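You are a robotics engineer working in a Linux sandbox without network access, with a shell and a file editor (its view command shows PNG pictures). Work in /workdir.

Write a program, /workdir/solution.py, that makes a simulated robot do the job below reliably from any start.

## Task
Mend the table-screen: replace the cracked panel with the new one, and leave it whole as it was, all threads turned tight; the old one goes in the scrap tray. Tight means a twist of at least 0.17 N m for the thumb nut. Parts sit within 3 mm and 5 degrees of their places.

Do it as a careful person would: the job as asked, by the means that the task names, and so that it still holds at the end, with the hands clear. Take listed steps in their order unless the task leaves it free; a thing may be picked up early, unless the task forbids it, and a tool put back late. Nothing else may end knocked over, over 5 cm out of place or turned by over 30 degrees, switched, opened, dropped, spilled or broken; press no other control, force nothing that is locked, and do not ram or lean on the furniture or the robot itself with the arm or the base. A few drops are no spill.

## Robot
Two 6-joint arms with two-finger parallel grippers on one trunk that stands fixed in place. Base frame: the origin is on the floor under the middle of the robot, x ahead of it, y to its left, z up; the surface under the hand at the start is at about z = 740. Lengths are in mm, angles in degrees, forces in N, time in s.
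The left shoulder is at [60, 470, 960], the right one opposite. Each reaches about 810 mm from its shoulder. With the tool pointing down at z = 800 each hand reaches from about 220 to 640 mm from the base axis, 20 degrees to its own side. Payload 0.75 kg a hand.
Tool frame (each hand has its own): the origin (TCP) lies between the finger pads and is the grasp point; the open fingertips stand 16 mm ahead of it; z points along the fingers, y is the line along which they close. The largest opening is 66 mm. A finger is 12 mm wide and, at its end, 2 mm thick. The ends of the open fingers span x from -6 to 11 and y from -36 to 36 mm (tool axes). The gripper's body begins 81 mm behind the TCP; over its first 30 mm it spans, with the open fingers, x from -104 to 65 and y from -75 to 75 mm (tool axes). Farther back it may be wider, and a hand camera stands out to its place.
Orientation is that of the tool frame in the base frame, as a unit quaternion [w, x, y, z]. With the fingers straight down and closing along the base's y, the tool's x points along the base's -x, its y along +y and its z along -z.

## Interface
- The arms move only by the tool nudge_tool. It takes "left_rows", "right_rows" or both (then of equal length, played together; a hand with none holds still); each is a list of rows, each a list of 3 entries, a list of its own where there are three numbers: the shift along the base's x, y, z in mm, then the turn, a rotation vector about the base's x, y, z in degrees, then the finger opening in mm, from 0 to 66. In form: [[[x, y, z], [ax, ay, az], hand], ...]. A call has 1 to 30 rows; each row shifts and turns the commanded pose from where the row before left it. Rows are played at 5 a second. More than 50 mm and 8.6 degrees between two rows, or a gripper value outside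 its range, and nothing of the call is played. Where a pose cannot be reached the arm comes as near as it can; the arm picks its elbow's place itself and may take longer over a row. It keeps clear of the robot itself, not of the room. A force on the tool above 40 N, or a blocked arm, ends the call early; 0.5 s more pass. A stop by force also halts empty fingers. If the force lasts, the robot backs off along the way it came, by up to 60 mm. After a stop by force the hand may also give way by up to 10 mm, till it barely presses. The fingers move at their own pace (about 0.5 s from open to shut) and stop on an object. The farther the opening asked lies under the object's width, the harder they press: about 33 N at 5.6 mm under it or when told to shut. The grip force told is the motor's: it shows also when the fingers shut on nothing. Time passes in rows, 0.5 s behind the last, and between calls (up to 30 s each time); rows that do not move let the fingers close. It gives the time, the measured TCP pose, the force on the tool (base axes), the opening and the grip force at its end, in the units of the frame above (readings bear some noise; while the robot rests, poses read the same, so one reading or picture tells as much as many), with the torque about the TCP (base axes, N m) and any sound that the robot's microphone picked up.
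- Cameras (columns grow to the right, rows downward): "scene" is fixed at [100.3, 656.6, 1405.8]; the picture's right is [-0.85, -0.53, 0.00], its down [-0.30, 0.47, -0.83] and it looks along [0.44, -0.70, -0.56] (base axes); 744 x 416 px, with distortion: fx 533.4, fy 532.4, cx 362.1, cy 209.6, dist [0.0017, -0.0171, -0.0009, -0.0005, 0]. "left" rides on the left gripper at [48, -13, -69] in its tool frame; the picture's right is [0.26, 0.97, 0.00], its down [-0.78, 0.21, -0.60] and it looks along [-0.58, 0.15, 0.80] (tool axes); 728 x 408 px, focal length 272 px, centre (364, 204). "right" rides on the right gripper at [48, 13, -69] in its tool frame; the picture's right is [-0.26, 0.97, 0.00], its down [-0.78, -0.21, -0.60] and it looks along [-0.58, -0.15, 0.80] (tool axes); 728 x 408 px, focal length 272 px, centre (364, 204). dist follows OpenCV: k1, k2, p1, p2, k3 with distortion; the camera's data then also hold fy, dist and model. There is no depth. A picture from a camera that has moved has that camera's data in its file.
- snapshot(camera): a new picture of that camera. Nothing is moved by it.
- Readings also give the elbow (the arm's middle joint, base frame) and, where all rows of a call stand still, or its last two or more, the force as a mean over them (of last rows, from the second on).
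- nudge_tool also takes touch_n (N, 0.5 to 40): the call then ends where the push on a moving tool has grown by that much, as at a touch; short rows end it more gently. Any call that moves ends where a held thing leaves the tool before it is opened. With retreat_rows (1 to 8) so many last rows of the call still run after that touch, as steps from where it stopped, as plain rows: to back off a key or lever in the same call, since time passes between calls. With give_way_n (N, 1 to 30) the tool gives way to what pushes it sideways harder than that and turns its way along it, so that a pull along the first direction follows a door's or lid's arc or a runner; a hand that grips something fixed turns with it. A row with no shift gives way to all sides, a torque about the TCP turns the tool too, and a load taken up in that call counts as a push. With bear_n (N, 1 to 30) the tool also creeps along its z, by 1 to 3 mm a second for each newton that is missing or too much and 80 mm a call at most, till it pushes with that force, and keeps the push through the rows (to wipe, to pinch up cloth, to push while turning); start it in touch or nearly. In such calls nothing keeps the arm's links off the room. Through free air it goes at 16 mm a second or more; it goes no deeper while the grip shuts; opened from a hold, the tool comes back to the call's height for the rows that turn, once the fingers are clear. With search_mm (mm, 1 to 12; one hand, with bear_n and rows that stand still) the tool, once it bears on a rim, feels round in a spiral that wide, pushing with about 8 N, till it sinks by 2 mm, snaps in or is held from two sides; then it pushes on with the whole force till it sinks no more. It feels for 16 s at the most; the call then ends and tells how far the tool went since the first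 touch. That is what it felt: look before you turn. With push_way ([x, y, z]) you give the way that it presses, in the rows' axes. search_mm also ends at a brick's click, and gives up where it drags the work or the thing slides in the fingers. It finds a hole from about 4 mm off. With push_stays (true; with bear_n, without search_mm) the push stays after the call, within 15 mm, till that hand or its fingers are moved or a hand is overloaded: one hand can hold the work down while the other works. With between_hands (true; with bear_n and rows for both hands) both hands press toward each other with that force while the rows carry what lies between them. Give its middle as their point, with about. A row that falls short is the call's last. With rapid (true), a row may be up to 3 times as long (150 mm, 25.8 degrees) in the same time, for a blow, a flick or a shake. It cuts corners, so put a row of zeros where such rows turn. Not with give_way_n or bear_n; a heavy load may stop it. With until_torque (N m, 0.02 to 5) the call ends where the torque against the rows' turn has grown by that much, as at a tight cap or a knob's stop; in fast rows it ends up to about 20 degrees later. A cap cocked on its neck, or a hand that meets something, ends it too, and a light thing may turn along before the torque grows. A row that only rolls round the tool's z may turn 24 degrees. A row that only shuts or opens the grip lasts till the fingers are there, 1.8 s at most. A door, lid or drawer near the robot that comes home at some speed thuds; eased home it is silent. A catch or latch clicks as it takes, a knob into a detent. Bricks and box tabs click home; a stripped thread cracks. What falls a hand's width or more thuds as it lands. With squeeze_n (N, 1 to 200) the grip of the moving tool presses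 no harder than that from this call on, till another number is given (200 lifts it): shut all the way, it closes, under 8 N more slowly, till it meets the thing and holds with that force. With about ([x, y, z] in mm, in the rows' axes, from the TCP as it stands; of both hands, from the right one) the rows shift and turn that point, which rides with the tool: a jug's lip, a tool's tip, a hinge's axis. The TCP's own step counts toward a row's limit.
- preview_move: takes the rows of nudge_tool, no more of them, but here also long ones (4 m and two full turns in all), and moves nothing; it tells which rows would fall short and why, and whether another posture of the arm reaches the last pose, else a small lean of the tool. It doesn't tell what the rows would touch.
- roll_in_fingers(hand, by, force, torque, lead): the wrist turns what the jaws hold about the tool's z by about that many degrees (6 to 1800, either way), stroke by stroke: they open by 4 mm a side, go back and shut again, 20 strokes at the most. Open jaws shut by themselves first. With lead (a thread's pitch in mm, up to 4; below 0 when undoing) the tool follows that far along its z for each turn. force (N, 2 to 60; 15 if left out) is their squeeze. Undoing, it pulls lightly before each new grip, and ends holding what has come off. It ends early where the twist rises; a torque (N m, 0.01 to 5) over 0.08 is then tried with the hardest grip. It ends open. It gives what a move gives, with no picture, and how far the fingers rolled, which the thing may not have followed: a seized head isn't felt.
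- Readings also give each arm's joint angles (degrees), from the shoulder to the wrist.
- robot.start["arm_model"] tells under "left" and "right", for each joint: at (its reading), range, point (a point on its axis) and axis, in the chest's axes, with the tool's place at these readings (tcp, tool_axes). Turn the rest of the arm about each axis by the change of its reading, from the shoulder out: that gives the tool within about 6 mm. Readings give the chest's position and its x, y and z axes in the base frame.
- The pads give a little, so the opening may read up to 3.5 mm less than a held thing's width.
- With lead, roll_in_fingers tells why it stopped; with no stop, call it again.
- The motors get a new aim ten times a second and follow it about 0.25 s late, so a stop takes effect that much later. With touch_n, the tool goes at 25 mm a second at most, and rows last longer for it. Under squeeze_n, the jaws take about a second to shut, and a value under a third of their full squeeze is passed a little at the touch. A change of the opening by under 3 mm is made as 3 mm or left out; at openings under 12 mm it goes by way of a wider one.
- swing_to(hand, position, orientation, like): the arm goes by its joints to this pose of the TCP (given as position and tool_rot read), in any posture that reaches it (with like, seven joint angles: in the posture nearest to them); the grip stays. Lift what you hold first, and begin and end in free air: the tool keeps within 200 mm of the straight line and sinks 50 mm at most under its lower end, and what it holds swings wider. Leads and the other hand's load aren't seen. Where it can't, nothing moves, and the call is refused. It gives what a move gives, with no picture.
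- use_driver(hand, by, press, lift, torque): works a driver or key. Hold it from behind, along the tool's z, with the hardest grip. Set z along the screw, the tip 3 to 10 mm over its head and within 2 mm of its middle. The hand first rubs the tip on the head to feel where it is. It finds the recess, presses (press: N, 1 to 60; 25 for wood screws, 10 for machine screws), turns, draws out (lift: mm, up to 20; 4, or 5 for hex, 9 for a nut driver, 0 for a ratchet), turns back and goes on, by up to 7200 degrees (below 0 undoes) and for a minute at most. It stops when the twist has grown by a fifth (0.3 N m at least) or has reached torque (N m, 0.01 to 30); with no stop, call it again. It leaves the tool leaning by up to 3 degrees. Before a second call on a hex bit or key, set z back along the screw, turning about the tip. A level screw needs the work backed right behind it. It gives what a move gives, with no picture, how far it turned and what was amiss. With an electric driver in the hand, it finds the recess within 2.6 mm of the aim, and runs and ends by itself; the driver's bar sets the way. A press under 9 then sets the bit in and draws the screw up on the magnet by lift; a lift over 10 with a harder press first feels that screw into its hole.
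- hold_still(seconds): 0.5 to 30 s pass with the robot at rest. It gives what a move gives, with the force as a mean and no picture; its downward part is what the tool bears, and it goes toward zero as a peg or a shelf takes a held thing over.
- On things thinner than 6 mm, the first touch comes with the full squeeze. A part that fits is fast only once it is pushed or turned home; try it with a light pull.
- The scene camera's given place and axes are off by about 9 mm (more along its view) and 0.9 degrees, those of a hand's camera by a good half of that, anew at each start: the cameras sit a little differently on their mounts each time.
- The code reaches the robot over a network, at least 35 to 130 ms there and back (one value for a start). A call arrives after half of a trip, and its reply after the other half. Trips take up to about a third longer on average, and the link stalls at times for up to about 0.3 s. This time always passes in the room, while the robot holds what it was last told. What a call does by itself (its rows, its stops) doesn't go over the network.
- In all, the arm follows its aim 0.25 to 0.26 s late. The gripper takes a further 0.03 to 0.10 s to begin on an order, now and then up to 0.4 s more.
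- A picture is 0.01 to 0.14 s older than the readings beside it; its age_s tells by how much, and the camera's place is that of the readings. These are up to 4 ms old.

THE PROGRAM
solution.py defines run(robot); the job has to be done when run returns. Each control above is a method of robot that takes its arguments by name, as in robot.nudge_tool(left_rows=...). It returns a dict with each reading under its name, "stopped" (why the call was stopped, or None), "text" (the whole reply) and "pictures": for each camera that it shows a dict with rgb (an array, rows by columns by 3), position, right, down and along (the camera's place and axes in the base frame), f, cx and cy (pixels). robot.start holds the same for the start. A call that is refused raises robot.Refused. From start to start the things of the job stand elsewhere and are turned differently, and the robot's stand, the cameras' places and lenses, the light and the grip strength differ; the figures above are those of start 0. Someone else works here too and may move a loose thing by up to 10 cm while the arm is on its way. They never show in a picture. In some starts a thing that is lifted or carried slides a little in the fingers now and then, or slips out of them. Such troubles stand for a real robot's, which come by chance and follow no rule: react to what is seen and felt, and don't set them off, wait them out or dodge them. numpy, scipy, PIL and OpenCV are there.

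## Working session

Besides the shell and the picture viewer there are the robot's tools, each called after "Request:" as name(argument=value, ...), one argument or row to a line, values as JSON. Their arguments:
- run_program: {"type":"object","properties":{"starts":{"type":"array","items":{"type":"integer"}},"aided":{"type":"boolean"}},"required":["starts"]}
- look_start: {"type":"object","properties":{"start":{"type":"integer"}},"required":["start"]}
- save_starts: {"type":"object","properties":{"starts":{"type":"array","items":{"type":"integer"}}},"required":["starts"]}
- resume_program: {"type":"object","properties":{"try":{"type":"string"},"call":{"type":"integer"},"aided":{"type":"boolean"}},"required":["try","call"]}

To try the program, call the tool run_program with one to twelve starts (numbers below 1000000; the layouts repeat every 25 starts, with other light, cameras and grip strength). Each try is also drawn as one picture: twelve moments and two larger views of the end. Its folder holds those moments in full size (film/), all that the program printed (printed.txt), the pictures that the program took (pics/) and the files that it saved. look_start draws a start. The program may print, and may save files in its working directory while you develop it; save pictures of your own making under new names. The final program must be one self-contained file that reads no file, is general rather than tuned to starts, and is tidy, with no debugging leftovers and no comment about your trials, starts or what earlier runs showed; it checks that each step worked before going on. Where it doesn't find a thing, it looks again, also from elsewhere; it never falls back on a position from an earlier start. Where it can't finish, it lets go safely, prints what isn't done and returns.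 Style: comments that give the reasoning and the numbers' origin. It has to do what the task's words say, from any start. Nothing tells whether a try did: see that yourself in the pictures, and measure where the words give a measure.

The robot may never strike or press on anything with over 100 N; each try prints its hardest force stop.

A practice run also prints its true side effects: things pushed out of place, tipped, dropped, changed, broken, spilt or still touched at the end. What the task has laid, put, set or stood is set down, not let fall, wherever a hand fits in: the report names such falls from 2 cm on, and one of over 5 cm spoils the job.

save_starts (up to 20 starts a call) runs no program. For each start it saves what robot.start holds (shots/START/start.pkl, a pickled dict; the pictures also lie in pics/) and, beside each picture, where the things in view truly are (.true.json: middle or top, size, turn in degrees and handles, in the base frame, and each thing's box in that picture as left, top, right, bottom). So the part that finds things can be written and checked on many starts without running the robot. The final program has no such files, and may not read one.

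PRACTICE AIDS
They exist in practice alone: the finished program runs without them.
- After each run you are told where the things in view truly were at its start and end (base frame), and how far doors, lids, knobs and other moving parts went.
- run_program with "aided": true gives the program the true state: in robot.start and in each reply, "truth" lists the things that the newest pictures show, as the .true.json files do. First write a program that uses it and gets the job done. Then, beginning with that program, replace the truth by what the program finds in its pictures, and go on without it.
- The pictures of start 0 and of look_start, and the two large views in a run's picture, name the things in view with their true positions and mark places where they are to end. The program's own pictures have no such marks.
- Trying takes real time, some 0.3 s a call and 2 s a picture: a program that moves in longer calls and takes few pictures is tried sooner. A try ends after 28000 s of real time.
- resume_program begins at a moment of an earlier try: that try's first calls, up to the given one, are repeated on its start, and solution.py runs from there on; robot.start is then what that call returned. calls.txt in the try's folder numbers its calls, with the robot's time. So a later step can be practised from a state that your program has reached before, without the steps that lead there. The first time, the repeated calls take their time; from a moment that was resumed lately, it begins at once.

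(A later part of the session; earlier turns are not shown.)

```bash
cd /workdir; cat src/e_scene.py
```

```text
# ---------------------------------------------------------------------------------------------
# What is where: one Kalman filter over both arms' errors and the poses of all things
# ---------------------------------------------------------------------------------------------
# How far the joints' readings are off (the wrist's most), and what a constant offset leaves
# unexplained at the tool from one posture to the next. Both were measured with the cameras.
OFFSET_DOUBT = [1.5, 1.2, 1.5, 3.5, 3.0, 3.5]
SLACK_DOUBT = [0.3, 0.3, 0.25, 0.9, 0.9, 0.9]
# Things that are in place show 0.7 to 1.0 of their outline, misplaced ones under 0.5. A nut on the
# table may show less, as its shadow has its colour, but nothing else there could pass for it.
SURE, SURE_OF_NUT = 0.6, 0.45


def on_table(shift, yaw):
    """Doubt about a thing that stands upright on the table."""
    return [0.1, 0.1, yaw, shift, shift, 0.3]


class Thing:
    """A rigid thing. Its pose is kept in the frame of what bears it: table, hand or stand."""

    def __init__(self, name, shape, rest=None, yaws=range(0, 180, 9)):
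        self.name, self.shape = name, shape
        self.rest = np.eye(4) if rest is None else rest  # its pose on the table, but for place and turn
        self.yaws = yaws                                 # the turns that look different
        corners = np.concatenate([prism.corners for prism in shape])
        self.middle = (corners.min(0) + corners.max(0)) / 2
        self.breadth = np.ptp(corners, axis=0)[:2].min() / 2
        self.parent, self.pose = None, None
        self.fallen = False  # it may lie any way up
        self.shelves = []    # low things on which it may come to lie

    def world(self):
        return self.pose if self.parent is None else self.parent.world() @ self.pose

    def lowest(self):
        return min(apply(self.world(), prism.corners)[:, 2].min() for prism in self.shape)

    def placed(self):
        return self.pose is not None and (not isinstance(self.parent, Thing) or self.parent.placed())

    def root(self):
        """The thing that rests on the table or in a hand and bears this one, or this one itself."""
        return self.parent.root() if isinstance(self.parent, Thing) else self

    def edge_on(self, arm):
        """If this is a plate, and the arm's camera is within 12 degrees of its plane."""
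        sight = (inv(self.world()) @ arm.world() @ arm.camera.mount)[:3, 3] - self.middle
        return self.breadth < 5 and abs(sight[0]) < 0.2 * norm(sight)

    def rides_on(self, other):
        return other in (self, self.parent) or (isinstance(self.parent, Thing) and self.parent.rides_on(other))


class Scene:
    def __init__(self, robot, arms, things):
        self.robot, self.arms, self.things = robot, arms, things
        self.slot = {arm: 12 * k for k, arm in enumerate(arms)}
        self.slot.update({thing: 12 * len(arms) + 6 * k for k, thing in enumerate(things)})
        self.cov = np.diag(np.square((OFFSET_DOUBT + SLACK_DOUBT) * len(arms) + [1.0] * 6 * len(things)))
        self.random = np.random.default_rng(0)
        self.cells = np.stack(np.meshgrid(np.arange(150, 700, 10.0), np.arange(-700, 800, 10.0), TABLE,
                                          indexing="ij"), -1)[:, :, 0]
        self.bare = np.zeros(self.cells.shape[:2], np.float32)  # where bare table has been seen
        self.shot, self.shares = None, {}  # the last look, and how much of each thing's outline it showed

    def group(self, thing):
        """The thing, and all that rides on it."""
        return [thing] + [other for other in self.things if other is not thing and other.rides_on(thing)]

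    def put(self, thing, parent, where, doubt):
        """Start a thing's pose anew, in its parent's frame."""
        block = slice(self.slot[thing], self.slot[thing] + 6)
        self.cov[block], self.cov[:, block] = 0, 0
        thing.parent, thing.pose = parent, where
        self.loosen(thing, doubt)

    def hand_over(self, thing, parent, doubt):
        where = thing.world()
        self.put(thing, parent, where if parent is None else inv(parent.world()) @ where, doubt)

    def loosen(self, thing, doubt, frame=None):
        """A thing may have moved by about so much, in its own axes or in those of this frame."""
        block = slice(self.slot[thing], self.slot[thing] + 6)
        axes = np.eye(6) if frame is None else carry(inv(thing.world()) @ frame)
        self.cov[block, block] += axes @ np.diag(np.square(doubt)) @ axes.T

    def unsettle(self, thing, shift, spin):
        """A thing may have slid by about so much: on the table, or else between the finger pads."""
        if thing.parent in self.arms and thing.world()[2, 3] > TABLE + 8:
            self.loosen(thing, [spin / 5, spin, spin / 5, shift, shift / 8, shift], thing.parent.world())
        else:
            self.loosen(thing, on_table(shift, spin), pose(thing.world()[:3, 3]))

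    def age(self):
        """The farther an arm has moved, the less its last picture says about its slack."""
        for arm in self.arms:
            kept = np.exp(-arm.travel / 40)
            block = slice(self.slot[arm] + 6, self.slot[arm] + 12)
            self.cov[block] *= kept
            self.cov[:, block] *= kept
            self.cov[block, block] += (1 - kept ** 2) * np.diag(np.square(SLACK_DOUBT))
            arm.slack = twisted(np.eye(4), kept * between(np.eye(4), arm.slack))
            arm.travel = 0.0

    def sway(self, frame):
        """The twist (base frame) of an arm's tool or a thing for each entry of the state."""
        if frame is None:
            return np.zeros((6, len(self.cov)))
        at, where = self.slot[frame], frame.world()
        if isinstance(frame, Thing):
            out = self.sway(frame.parent)
            out[:, at:at + 6] = carry(where)
        else:
            out = self.sway(None)
            tool, slopes = frame.forward(frame.q + frame.offsets)
            out[:, at:at + 6] = carry(pose(tool[:3, 3])) @ slopes
            out[:, at + 6:at + 12] = carry(where)
        return out

    def state(self):
        return ([(arm.offsets, arm.slack) for arm in self.arms], [thing.pose for thing in self.things])

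    def set_state(self, state, change):
        for arm, (offsets, slack) in zip(self.arms, state[0]):
            at = self.slot[arm]
            arm.offsets, arm.slack = offsets + change[at:at + 6], twisted(slack, change[at + 6:at + 12])
        for thing, where in zip(self.things, state[1]):
            at = self.slot[thing]
            thing.pose = None if where is None else twisted(where, change[at:at + 6])

    def shoot(self, arm):
        picture = self.robot.snapshot(camera=arm.name)["pictures"][arm.name]
        return Shot(arm.camera, picture["rgb"], arm.width)

    def outline(self, arm, shot, things):
        """The outline of these things in the picture, and for each of its points the thing."""
        eye = inv(arm.world() @ arm.camera.mount)
        owners, solids = [], []
        for thing in self.things:
            if thing.placed() and thing.shape[0].paint != NOTHING:
                frame = eye @ thing.world()
                shape, (before, beside, _) = thing.shape, inv(frame)[:3, 3]
                if thing.edge_on(arm):
                    shape = PANEL_FROM_ABOVE if abs(beside) < PANEL_HALF + 20 else shape
                elif thing.breadth < 5 and thing in things and thing.root() is thing:
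                    shape = shape + FLOWERS[np.sign(before)]
                owners += [thing] * len(shape)
                solids += [(prism, frame) for prism in shape]
        wanted = [k for k, thing in enumerate(owners) if thing in things and solids[k][0].trust]
        for other in self.arms:
            if other is not arm:
                solids += [(prism, eye @ other.world()) for prism in gripper_shape(round(other.width))]
        outline = Outline(shot, solids, wanted)
        return outline, np.array([things.index(owners[k]) for k in outline.solid], int)

    def relative(self, arm, thing):
        """The thing's twist as the arm's camera sees it, for each entry of the state."""
        return carry(inv(arm.world() @ arm.camera.mount)) @ (self.sway(thing) - self.sway(arm))

    def seek(self, arm, shot, thing, things, near):
        """The change of state that lays a thing's outline best on its paint, within the doubt."""
        outline, _ = self.outline(arm, shot, [other for other in things if other.rides_on(thing)])
        if len(outline.points) < 5:
            return np.zeros(len(self.cov))
        pick = np.linspace(0, len(outline.points) - 1, min(120, len(outline.points))).astype(int)
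        points, normals, paints = outline.points[pick], outline.normals[pick], outline.paint[pick]
        weight = (outline.sign * outline.weight)[pick] / outline.weight[pick].sum()
        middle = pose(points.mean(0))
        view = carry(inv(middle)) @ self.relative(arm, thing)
        doubt = view @ self.cov @ view.T + 1e-6 * np.eye(6)
        slope = arm.camera.slope(points, normals) @ carry(middle)
        best, spread = np.zeros(6), 1.5 * doubt
        if near:
            # The thing lies on its paint already; just its depth and its turn are still open.
            spread = inv(inv(spread) + np.diag(1 / np.array([8, 8, 8, 12, 12, 30.0]) ** 2))
        for _ in range(6):
            # Candidates are drawn closer and closer round the best, on less and less blur.
            blur = np.sqrt(np.mean(((slope @ spread) * slope).sum(1)))
            if blur < 1.2:
                break
            twists = self.random.multivariate_normal(best, spread, 2500)
            moved = np.einsum("kij,nj->kni", turn(twists[:, :3]), points - middle[:3, 3])
            pixels = arm.camera.pixel(moved + middle[:3, 3] + twists[:, None, 3:])
            score = -0.004 * ((twists @ inv(doubt)) * twists).sum(1)
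            width = np.clip(blur / 6, 1.0, 4.0)
            for paint in np.unique(paints):
                soft, these = cv2.GaussianBlur(shot.paint[paint], (0, 0), width), paints == paint
                at, way = pixels[:, these], (1.5 + width) * normals[these]
                score += (sample(soft, at - way) - sample(soft, at + way)) * shot.free(at, 0) @ weight[these]
            top = twists[np.argsort(-score)[:25]]
            best, spread = top[:3].mean(0), 0.7 * np.cov(top.T) + 0.05 * spread
        return self.cov @ view.T @ np.linalg.solve(doubt, best)

    def refine(self, arm, shot, things, start, change):
        """Draw the outlines onto the picture's edges, beginning with this change of the state.

        Gives a mark, the change, what the picture adds to the knowledge of the state (None if it
        doesn't bear the things out) and the share of each thing's outline that it shows.
        """
        known = inv(self.cov)
        for reach in (6, 4, 2.5, 2, 2):
            self.set_state(start, change)
            outline, owner = self.outline(arm, shot, things)
            if not len(owner):
                return -np.inf, change, None, dict.fromkeys(things, 0.0)
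            way, found = shot.find_edges(outline, reach)
            slope = arm.camera.slope(outline.points, outline.normals)
            rows = np.zeros((len(way), len(change)))
            for k, thing in enumerate(things):
                rows[owner == k] = slope[owner == k] @ self.relative(arm, thing)
            step = np.zeros(len(change))
            for _ in range(3):
                # Edges are found to 0.2 px, but errors of the shapes are common to many points,
                # so each counts as 0.7 px; and points far off the fit count less and less.
                miss = way - rows @ step
                trust = found * outline.weight / 0.7 ** 2 / (1 + (3 * miss / reach) ** 2)
                gained = rows.T @ (rows * trust[:, None])
                step = np.linalg.solve(known + gained, rows.T @ (trust * way) - known @ change)
            change = change + step
        weight = outline.weight
        borne = weight * found * (np.abs(way - rows @ step) < 1.2)
        # Less than about 25 px of outline says too little to call a thing found.
        share = borne.sum() / max(weight.sum(), 5)
        fits = share > (SURE_OF_NUT if all(thing.shape[0].paint == BRASS for thing in things) else SURE)
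        for root in {thing.root() for thing in things}:
            own = np.array([thing.root() is root for thing in things])[owner]
            fits &= borne[own].sum() + 3 > (weight[own].sum() + 3) / 2
            if root.parent is None:
                # A rail that was pushed along its length still fits but for its ends.
                ways = slope[own, 3:] @ (inv(arm.world() @ arm.camera.mount) @ root.world())[:3, :3]
                ways = np.square(ways[:, :2] / norm(ways, axis=1, keepdims=True))
                fits &= (borne[own] @ ways + 1 > (weight[own] @ ways + 1) / 3).all()
        shares = {thing: borne[owner == k].sum() / max(weight[owner == k].sum(), 5) for k, thing in enumerate(things)}
        DEV.setdefault('cands', {})[id(shares)] = share, {thing: weight[owner == k].sum() for k, thing in enumerate(things)}, np.sqrt(change @ known @ change)  # DEV
        return share - 0.002 * change @ known @ change, change, gained if fits else None, shares

    def fit(self, arm, shot, things, near=False):
        """Fit the things' outlines to a picture. If it doesn't bear them out, nothing is changed."""
        self.age()
        start, sought = self.state(), np.zeros(len(self.cov))
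        for thing in things:
            if thing.root() is thing:
                sought += self.seek(arm, shot, thing, things, near)
                self.set_state(start, sought)
        # Paint alone may mislead, so the poses as they were thought to be get their chance too.
        _, change, gained, self.shares = max(
            (self.refine(arm, shot, things, start, change) for change in (sought, 0 * sought)), key=lambda fit: fit[0])
        self.share, self.seen, self.surprise = DEV.pop('cands', {}).get(id(self.shares), (0, self.shares, 0))  # DEV
        if gained is None:
            self.set_state(start, 0 * change)
            return False
        self.set_state(start, change)
        cov = inv(inv(self.cov) + gained)
        self.cov = (cov + cov.T) / 2
        return True

    def look(self, arm, *things):
        """Take a picture and fit these things, with all that rides on them. True if they fit."""
        self.shot = self.shoot(arm)
        return self.fit(arm, self.shot, [other for thing in things for other in self.group(thing)])

    def covered(self, arm, shot, things):
        """The pixels behind the hand's own fingers, the other gripper or one of these things."""
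        eye, mask = inv(arm.world() @ arm.camera.mount), shot.mask.copy()
        for prism, frame in self.solids(things, [other for other in self.arms if other is not arm]):
            points = apply(eye @ frame, np.r_[prism.corners, prism.points])
            points = points[points[:, 2] > 15]
            if len(points) > 2:
                cv2.fillConvexPoly(mask, cv2.convexHull(np.int32(arm.camera.pixel(points))), 1)
        return cv2.dilate(mask, np.ones((5, 5), np.uint8))

    def note_table(self, arm, shot):
        """Enter into the map where the picture shows bare table, and where something else."""
        points = apply(inv(arm.world() @ arm.camera.mount), self.cells)
        pixels = arm.camera.pixel(points)
        seen = shot.free(pixels) & (points[..., 2] > 20) & (norm(points, axis=2) < 650)
        seen &= sample(self.covered(arm, shot, self.things), pixels) == 0
        # The median wipes out specks of paint, which are up to 8 mm wide.
        wood = cv2.medianBlur(np.uint8(255 * shot.paint[WOOD]), 13) / 255
        self.bare[seen] = sample(wood, pixels)[seen]

    def guess(self, arm, shot, thing, places):
        """Try a thing at all these places on the table: where do its paints agree best?

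        Gives the pose, the area that agrees (pixels) and the share of it that is in view there.
        """
        eye = inv(arm.world() @ arm.camera.mount)
        places = places[np.abs(arm.camera.pixel(apply(eye, places)) / arm.camera.size - 0.5).max(1) < 0.6]
        places = places[places[:, 0] > TABLE_FRONT + max(part.breadth for part in self.group(thing))]
        if not len(places):
            return None, 0.0, 0.0
        before = thing.parent, thing.pose
        thing.parent, thing.pose = None, thing.rest
        group = self.group(thing)
        patches = [(prism.paint, *prism.patches(self.random), frame)
                   for prism, frame in self.solids(group) if prism.trust]
        thing.parent, thing.pose = before
        points = np.concatenate([apply(frame, at) for _, at, _, frame in patches])
        areas = np.concatenate([area @ frame[:3, :3].T for _, _, area, frame in patches])
        paints = np.concatenate([[paint] * len(at) for paint, at, _, _ in patches])
        # A pixel counts for its own paint, and against where it has none of the group's paints.
        alien = 1 - np.max([shot.paint[paint] for paint in set(paints)], 0)
        free = 1 - self.covered(arm, shot, [])
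        free[[0, -1]], free[:, [0, -1]] = 0, 0
        others = [other for other in self.things if other not in group + thing.shelves]
        open_to_it = free * (1 - self.covered(arm, shot, others))
        maps = np.zeros((OTHER,) + free.shape, np.float32)
        for paint in set(paints):
            maps[paint] = cv2.GaussianBlur(shot.paint[paint] - alien, (0, 0), 2) * open_to_it
        if points[:, 2].max() < 35:
            # Round a low thing its paint has to end, or else any wide dark patch would do as the tray.
            angles = np.arange(40) * 9 * RAD
            ring = np.c_[np.cos(angles), np.sin(angles), 0 * angles]
            ring *= (np.abs(points).max(0) * 1.2 + 8) / np.abs(ring).max(1, keepdims=True)
            points, paints = np.r_[points, ring], np.r_[paints, [NOTHING] * len(ring)]
            areas = np.r_[areas, np.tile(UP * np.maximum(areas[:, 2], 0).sum() / len(ring), (len(ring), 1))]
            maps[NOTHING] = cv2.GaussianBlur(alien - 1, (0, 0), 2) * free
        origins, best = apply(eye, places), (None, 0.0, 0.0)
        for yaw in thing.yaws:
            axes = eye[:3, :3] @ turn(UP * yaw)
            at = np.float32(origins[:, None] + points @ axes.T)
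            size = np.maximum(-(at * (areas @ axes.T)).sum(2), 0) / np.maximum(at[..., 2], 50) ** 3
            column, row = np.int32(np.clip(arm.camera.pixel(at) + 0.5, 0, arm.camera.size - 1)).T
            scores = (maps[paints[:, None], row, column] * size.T).sum(0) * arm.camera.f ** 2
            if thing.breadth < 5:
                # Walls and floors may have a panel's colour too, but they have no flower.
                flowers = origins[:, None] + apply(thing.rest, BLOOM) @ axes.T
                scores *= 0.1 + 0.9 * ramp(shot.petals(flowers), 0.02, 0.15)
            k = scores.argmax()
            if scores[k] > best[1]:
                best = (upright(*places[k], yaw) @ thing.rest, scores[k],
                        np.average(free[row[:, k], column[:, k]], weights=size[k] * (paints != NOTHING)))
        return best

    def shelved(self, arm, thing, where):
        """A thing that seems to lie in or behind a low one lies on it, so much nearer to the camera."""
        eye, middle = inv(arm.world() @ arm.camera.mount), apply(where, thing.middle)
        solids = [(prism, eye @ shifted(frame, UP * thing.middle[2])) for prism, frame in self.solids(thing.shelves)]
        depth = min(1.0, first_hit(solids, apply(eye, [middle]))[0][0])
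        return shifted(where, (1 - depth) * (inv(eye)[:3, 3] - middle))

    def rate_lies(self, arm, shot, nut):
        """How well a picture bears out each way in which a nut may lie there, and the poses that fit best."""
        self.age()
        place, marks, poses = (*apply(nut.world(), nut.middle)[:2], nut.lowest()), [], []
        circle = turn(np.outer(range(0, 360, 30), UP))[:, 0]
        for lie in NUT_LIES:
            self.put(nut, None, shifted(lie, place), [0.01] * 6)
            self.unsettle(nut, 5, 6)
            start = self.state()
            marks.append(self.refine(arm, shot, [nut], start, self.seek(arm, shot, nut, [nut], False))[0])
            poses.append(nut.pose)
            # Upright or upside down, the outline is just the head's; but the dark bore is elsewhere.
            view = inv(arm.world() @ arm.camera.mount) @ nut.pose
            facing = -view[:3, 2] @ view[:3, 3] / norm(view[:3, 3])
            view = view @ pose(UP * NUT_HIGH * (facing > 0))
            inner, outer = (sample(shot.rgb.sum(2), arm.camera.pixel(apply(view, radius * circle))).mean() + 10
                            for radius in (1.7, 4.5))
            marks[-1] += 0.25 * np.clip(np.log(outer / inner), 0, 1.5) * (abs(facing) > 0.4)
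            self.set_state(start, np.zeros(len(self.cov)))
        log('  lies', np.array(marks))
        return np.maximum(marks, 0), poses

    def confirm(self, arm, shot, thing, where):
        """Fit a thing that was guessed to rest there on the table. True if it does."""
        self.age()
        parent, state, cov = thing.parent, self.state(), self.cov.copy()
        self.put(thing, None, where, [0.01] * 6)
        self.unsettle(thing, 30, 10)
        if self.fit(arm, shot, self.group(thing), near=True):
            flower = apply(inv(arm.world() @ arm.camera.mount) @ thing.world(), BLOOM)
            if thing.breadth > 5 or shot.petals(flower) > 0.05:
                return True
        thing.parent, self.cov = parent, cov
        self.set_state(state, np.zeros(len(cov)))
        return False

    def solids(self, things, arms=()):
        """All prisms of these things and grippers, each with its pose."""
        out = [(prism, thing.world()) for thing in things if thing.placed() for prism in thing.shape]
        return out + [(prism, arm.world()) for arm in arms for prism in gripper_shape(round(arm.width))]


def clearance(moving, fixed, enough=40.0):
    """About the least gap between two sets of solids; below 0 where they meet."""
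    least = enough
    if not fixed:
        return least
    middles = np.array([apply(frame, prism.middle) for prism, frame in fixed])
    radii = np.array([prism.radius for prism, _ in fixed])
    for prism, frame in moving:
        apart = norm(middles - apply(frame, prism.middle), axis=1) - radii - prism.radius
        for k in np.flatnonzero(apart < least):
            other, other_frame = fixed[k]
            relative = inv(other_frame) @ frame
            # One face of the other prism with all corners well beyond it settles the matter.
            if (apply(relative, prism.corners) @ other.normals.T - other.levels).min(0).max() < least:
                least = min(least, other.gap(apply(relative, prism.points)).min(),
                            prism.gap(apply(inv(relative), other.points)).min())
    return least
```

```bash
cd /workdir; cat src/f_work.py
```

```text
# ---------------------------------------------------------------------------------------------
# Looking, travelling, picking and placing
# ---------------------------------------------------------------------------------------------
def eye_pose(camera, target, heading, pitch, distance):
    """The tool's pose that has the target 20 degrees over the picture's middle, clear of the fingers."""
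    sight = turn(UP * heading) @ turn([0, pitch, 0])
    axes = sight @ turn([0, -20, 0]) @ np.array([[0, 0, 1], [1, 0, 0], [0, 1, 0]])
    return pose(target - distance * sight[:, 0], axes) @ inv(camera.mount)


def room(tool, load, obstacles, spare=0):
    """The least gap round a hand's solids (tool frame) at this pose, the table included, which it may touch."""
    moving = [(prism, tool @ frame) for prism, frame in load]
    lowest = min(apply(frame, prism.corners)[:, 2].min() for prism, frame in moving)
    return min(clearance(moving, obstacles) - spare, lowest - TABLE + 2)


def hand(opening):
    return [(prism, np.eye(4)) for prism in gripper_shape(round(opening))]


def table_grid(middle, half, step=10.0):
    """Places on the table round a point, as far as the arms can reach."""
    x, y = np.meshgrid(*(np.arange(m - h, m + h + 1, step) for m, h in zip(middle, half)))
    return np.c_[x.ravel(), y.ravel(), np.full(x.size, TABLE)][x.ravel() < 650]


class Worker:
    """The two arms among the things."""

    def __init__(self, robot, things):
        self.arms = [Arm(robot, "left"), Arm(robot, "right")]
        self.scene = Scene(robot, self.arms, things)

    def other(self, arm):
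        return self.arms[arm is self.arms[0]]

    def held(self, arm):
        return next((thing for thing in self.scene.things if thing.parent is arm), None)

    def by_nearness(self, point):
        return sorted(self.arms, key=lambda arm: norm(arm.shoulder - point))

    # -- travelling --

    def load(self, arm):
        things = [thing for thing in self.scene.things if thing.rides_on(arm)]
        to_tool = inv(arm.world())
        return hand(arm.width) + [(prism, to_tool @ frame) for prism, frame in self.scene.solids(things)]

    def obstacles(self, arm, *but):
        things = [thing for thing in self.scene.things if not any(map(thing.rides_on, (arm, *but)))]
        return self.scene.solids(things, [self.other(arm)]) + [(PLATFORM, np.eye(4))]

    @staticmethod
    def home(arm):
        """High up on the arm's own side, out of the other arm's way."""
        return pose((240, 330 * arm.side, 1080), DOWN)

    @staticmethod
    def raised(arm, tool, by):
        """The pose so much higher, drawn toward the shoulder as far as the reach demands."""
        tool = shifted(tool, UP * by)
        for _ in range(20):
            if arm.stretch(tool) > REACH:
                inward = (arm.shoulder - tool[:3, 3]) * [1, 1, 0]
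                tool = shifted(tool, 10 * inward / norm(inward))
        return tool

    def route(self, arm, goal, spare=25.0):
        """A path to the goal that keeps so far from everything (less only over its ends), or None."""
        here, load, obstacles = arm.world(), self.load(arm), self.obstacles(arm)
        ends = [(tool[:3, 3], min(room(tool, load, obstacles), spare) - 3) for tool in (here, goal)]

        def clear(q):
            tool = arm.tool_at(q)
            need = min(spare, *(gap + 0.15 * norm((tool[:3, 3] - place) * [1, 1, 0.1]) for place, gap in ends))
            return room(tool, load, obstacles) >= need

        def exits(tool):
            """Ways out of a tight spot: up, or first toward the robot, or first back along the fingers."""
            starts = [[], [shifted(tool, (-50, 0, 0))], [tool @ pose(-UP * 50)]]
            ways = [start + [self.raised(arm, (start or [tool])[0], by)] * (by > 0)
                    for start in starts for by in (0, 60, 170)]
            ways = [[arm.posture(stop) for stop in way] for way in ways]
            return [way for way in ways if all(q is not None for q in way)]

        def length(stops):
            return sum(15 + norm((b - a) * [1, 1, 1, 0.3, 0.3, 0.1]) for a, b in zip([arm.q] + stops, stops))

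        end = arm.posture(goal)
        if end is None:
            return None
        ways = [out + middle + over[::-1] + [end] for out in exits(here) for over in exits(goal)
                for middle in ([], [arm.posture(self.home(arm))])]
        legs = {}
        for stops in sorted(ways, key=length):
            path = [arm.q]
            for start, stop in zip([arm.q] + stops, stops):
                key = (*start, *stop)
                if key not in legs:
                    leg = arm.joint_path(start, stop)
                    free = all(clear(q) and clear((q + last) / 2) for q, last in zip(leg, [start] + leg))
                    legs[key] = leg if free else None
                if legs[key] is None:
                    break
                path += legs[key]
            else:
                return path[1:]
        return None

    def travel(self, arm, goal):
        path = self.route(arm, goal) or self.route(arm, goal, 8)
        if path is None:
            raise Trouble(f"the {arm.name} arm has no free way to {np.round(goal[:3, 3])}")
        arm.follow(path)

    def retire(self, arm):
        if norm(between(arm.world(), self.home(arm))) > 30:
            self.travel(arm, self.home(arm))

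    # -- looking --

    def face(self, arm, target, heading=0.0, pitch=52.0, distance=340.0, keep_out=(), thing=None):
        """Take the hand to where it sees the target as nearly like this as it can. False if nowhere.

        If the target is a thing, no other one may hide it.
        """
        load, obstacles = self.load(arm), self.obstacles(arm) + list(keep_out)
        others = self.scene.solids([other for other in self.scene.things
                                    if thing and not other.rides_on(thing) and other.shape[0].paint != NOTHING])
        changes = product((0, 15, -15, 30, -30, 50, -50, 75, -75), (0, 10, -10, 22), (0, 50, -50, 110))
        for change in sorted(changes, key=lambda c: norm(np.divide(c, (25, 12, 60)))):
            tool = eye_pose(arm.camera, target, *np.add((heading, pitch, distance), change))
            eye = inv(tool @ arm.camera.mount)
            rays = apply(eye, target + 15 * np.r_[np.eye(3), -np.eye(3)[:2]])
            if (arm.stretch(tool) < REACH and room(tool, load, obstacles) > 35
                    and first_hit([(prism, eye @ frame) for prism, frame in others], rays)[0].min() > 0.92
                    and arm.posture(tool) is not None):
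                path = self.route(arm, tool)
                if path is not None:
                    arm.follow(path)
                    return True
        return False

    @staticmethod
    def good_side(thing):
        """The heading from which to look at a thing: a thin plate shows best from 45 degrees."""
        return wrap(yaw_of(thing.world()) + 45, 90) if thing.breadth < 5 else 0.0

    def spot(self, arm, thing, near=None):
        """Seek a thing on the table from where the hand is. Gives its likely place and if it is sure."""
        shot = self.scene.shoot(arm)
        places = table_grid((420, 0), (220, 650), 14) if near is None else table_grid(near[:2], (140, 140))
        where, area, shown = self.scene.guess(arm, shot, thing, places)
        if area < 60:
            return None, False
        where = self.scene.shelved(arm, thing, where)
        lies = NUT_LIES[1::3] if thing.fallen else [np.eye(4)]
        found = shown > 0.85 and any(self.scene.confirm(arm, shot, thing, where @ lie) for lie in lies)
        if found:
            self.scene.note_table(arm, shot)
        return apply(thing.world() if found else where, thing.middle), found

    def search(self, thing):
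        """Find a thing on the table: where it is thought to be, and else along the whole table."""
        hint, aims = None, []
        if thing.placed():
            hint, heading = apply(thing.world(), thing.middle), self.good_side(thing)
            aims = [(hint, wrap(heading + more, 135)) for more in (0, 45, -45)]
        aims += [(np.array([400, y, TABLE + 50]), 0) for y in (0, 250, -250, 450, -450)]
        for count, (target, heading) in enumerate(aims):
            arms = sorted(self.by_nearness(target), key=lambda arm: self.held(arm) is not None)
            near = hint if count == 0 else None
            # What is glimpsed at a picture's border, or edge-on, is then looked at squarely.
            for _ in range(3):
                arm = next((arm for arm in arms if self.make_way(arm)
                            and self.face(arm, target, heading, thing=None if near is None else thing)), None)
                if arm is None:
                    break
                near, found = self.spot(arm, thing, near)
                if found and norm(near - target) < 90 and not thing.edge_on(arm):
                    return arm
                heading = self.good_side(thing) if found else wrap(heading + 40, 135)
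                if near is None:
                    break
                target = near
        raise Trouble(f"the {thing.name} is nowhere to be seen")

    def make_way(self, arm):
        """Send the other arm home, if it is free to go."""
        if self.held(self.other(arm)) is None:
            self.retire(self.other(arm))
        return True

    def see(self, arm, *things):
        """Look at these things and at all that they stand on. Raises Trouble if they aren't there."""
        roots = list(dict.fromkeys(thing.root() for thing in things))
        if self.scene.look(arm, *roots):
            return
        for root in roots:
            self.scene.unsettle(root, 8, 6)
        if not self.scene.look(arm, *roots):
            raise Trouble(f"the {' or the '.join(root.name for root in roots)} isn't seen where it should be")

    def locate(self, arm, thing, distance=300.0):
        """Make sure of where a thing is, with this arm if it can, as someone may have moved it."""
        root = thing.root()
        self.make_way(arm)
        if root.placed():
            self.scene.unsettle(root, 3, 2)
            if (self.face(arm, apply(root.world(), root.middle), self.good_side(root), distance=distance, thing=root)
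                    and self.scene.look(arm, root)):
                self.scene.note_table(arm, self.scene.shot)
                return
        self.search(root)
        self.make_way(arm)

    def study(self, nut):
        """See from close by and from three sides how a fallen nut lies."""
        scene, marks, views = self.scene, 0, 0
        for heading, pitch in ((-45, 50), (45, 50), (0, 65)):
            target = apply(nut.world(), nut.middle)
            for arm in self.by_nearness(target):
                if self.make_way(arm) and self.face(arm, target, heading, pitch, 150, thing=nut):
                    shot = scene.shoot(arm)
                    more, poses = scene.rate_lies(arm, shot, nut)
                    marks, views = marks + more, views + 1
                    scene.put(nut, None, poses[marks.argmax()], [0.01] * 6)
                    scene.unsettle(nut, 3, 5)
                    scene.fit(arm, shot, [nut])
                    log('lie', marks.argmax(), np.sort(marks)[-4:], np.argsort(marks)[-4:], truth('thumb nut'))
                    break
        if np.max(marks) <= SURE_OF_NUT * views:
            raise Trouble(f"the {nut.name} isn't seen well enough to tell how it lies")

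    # -- picking and placing --

    def reach_round(self, arm, thing, grip, opening, heights):
        """Bring the open fingers down round a thing, looking at it from each of these heights."""
        self.make_way(arm)
        arm.grip(opening)
        for count, height in enumerate(heights):
            goal = thing.world() @ grip @ pose(-UP * height)
            if count == 0:
                self.travel(arm, goal)
            else:
                arm.line(goal, 60)
            self.scene.unsettle(thing.root(), 2, 1)
            self.see(arm, thing)
        arm.line(thing.world() @ grip, 40)
        arm.settle(thing.world() @ grip, 1.0)

    def clasp(self, arm, thing, width, force=200):
        """Shut the fingers on a thing, which reads up to 3.5 mm thinner than it is."""
        arm.grip(0, force)
        if not np.min(width) - 4.5 < arm.width < np.max(width) + 2:
            raise Trouble(f"the fingers shut to {arm.width} mm on the {thing.name}")

    def take(self, arm, thing, grip):
        """From now on, reckon the pose of a thing in the fingers from the hand's."""
        self.scene.hand_over(thing, arm, [1, 1, 1, 1, 1, 1])
        # The pads centre the thing between them and turn it square to themselves.
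        twist = turn_of(thing.pose[:3, :3] @ grip[:3, :3]) * [0, 1, 0]
        thing.pose = pose(apply(thing.pose, grip[:3, 3]) * [1, 0, 1], turn(twist)) @ inv(grip)

    def bring(self, arm, where):
        """The tool's pose that has the held thing there."""
        return where @ inv(self.held(arm).pose)

    def rise(self, arm, by, speed=80.0):
        arm.line(shifted(arm.world(), UP * by), speed, learn=self.held(arm) is None)

    @staticmethod
    def back_off(arm, by):
        arm.line(arm.world() @ pose(-UP * by), 80)

    def bare_gap(self):
        """For each cell of the table's map, the way to the nearest one that isn't known to be bare."""
        return 10 * cv2.distanceTransform(np.uint8(self.scene.bare > 0.5), cv2.DIST_L2, 5) - 5

    def on_bare(self, gaps, points):
        cell = (points[..., :2] - self.scene.cells[0, 0, :2]) / 10
        return map_coordinates(gaps, np.moveaxis(cell, -1, 0), order=1)
```

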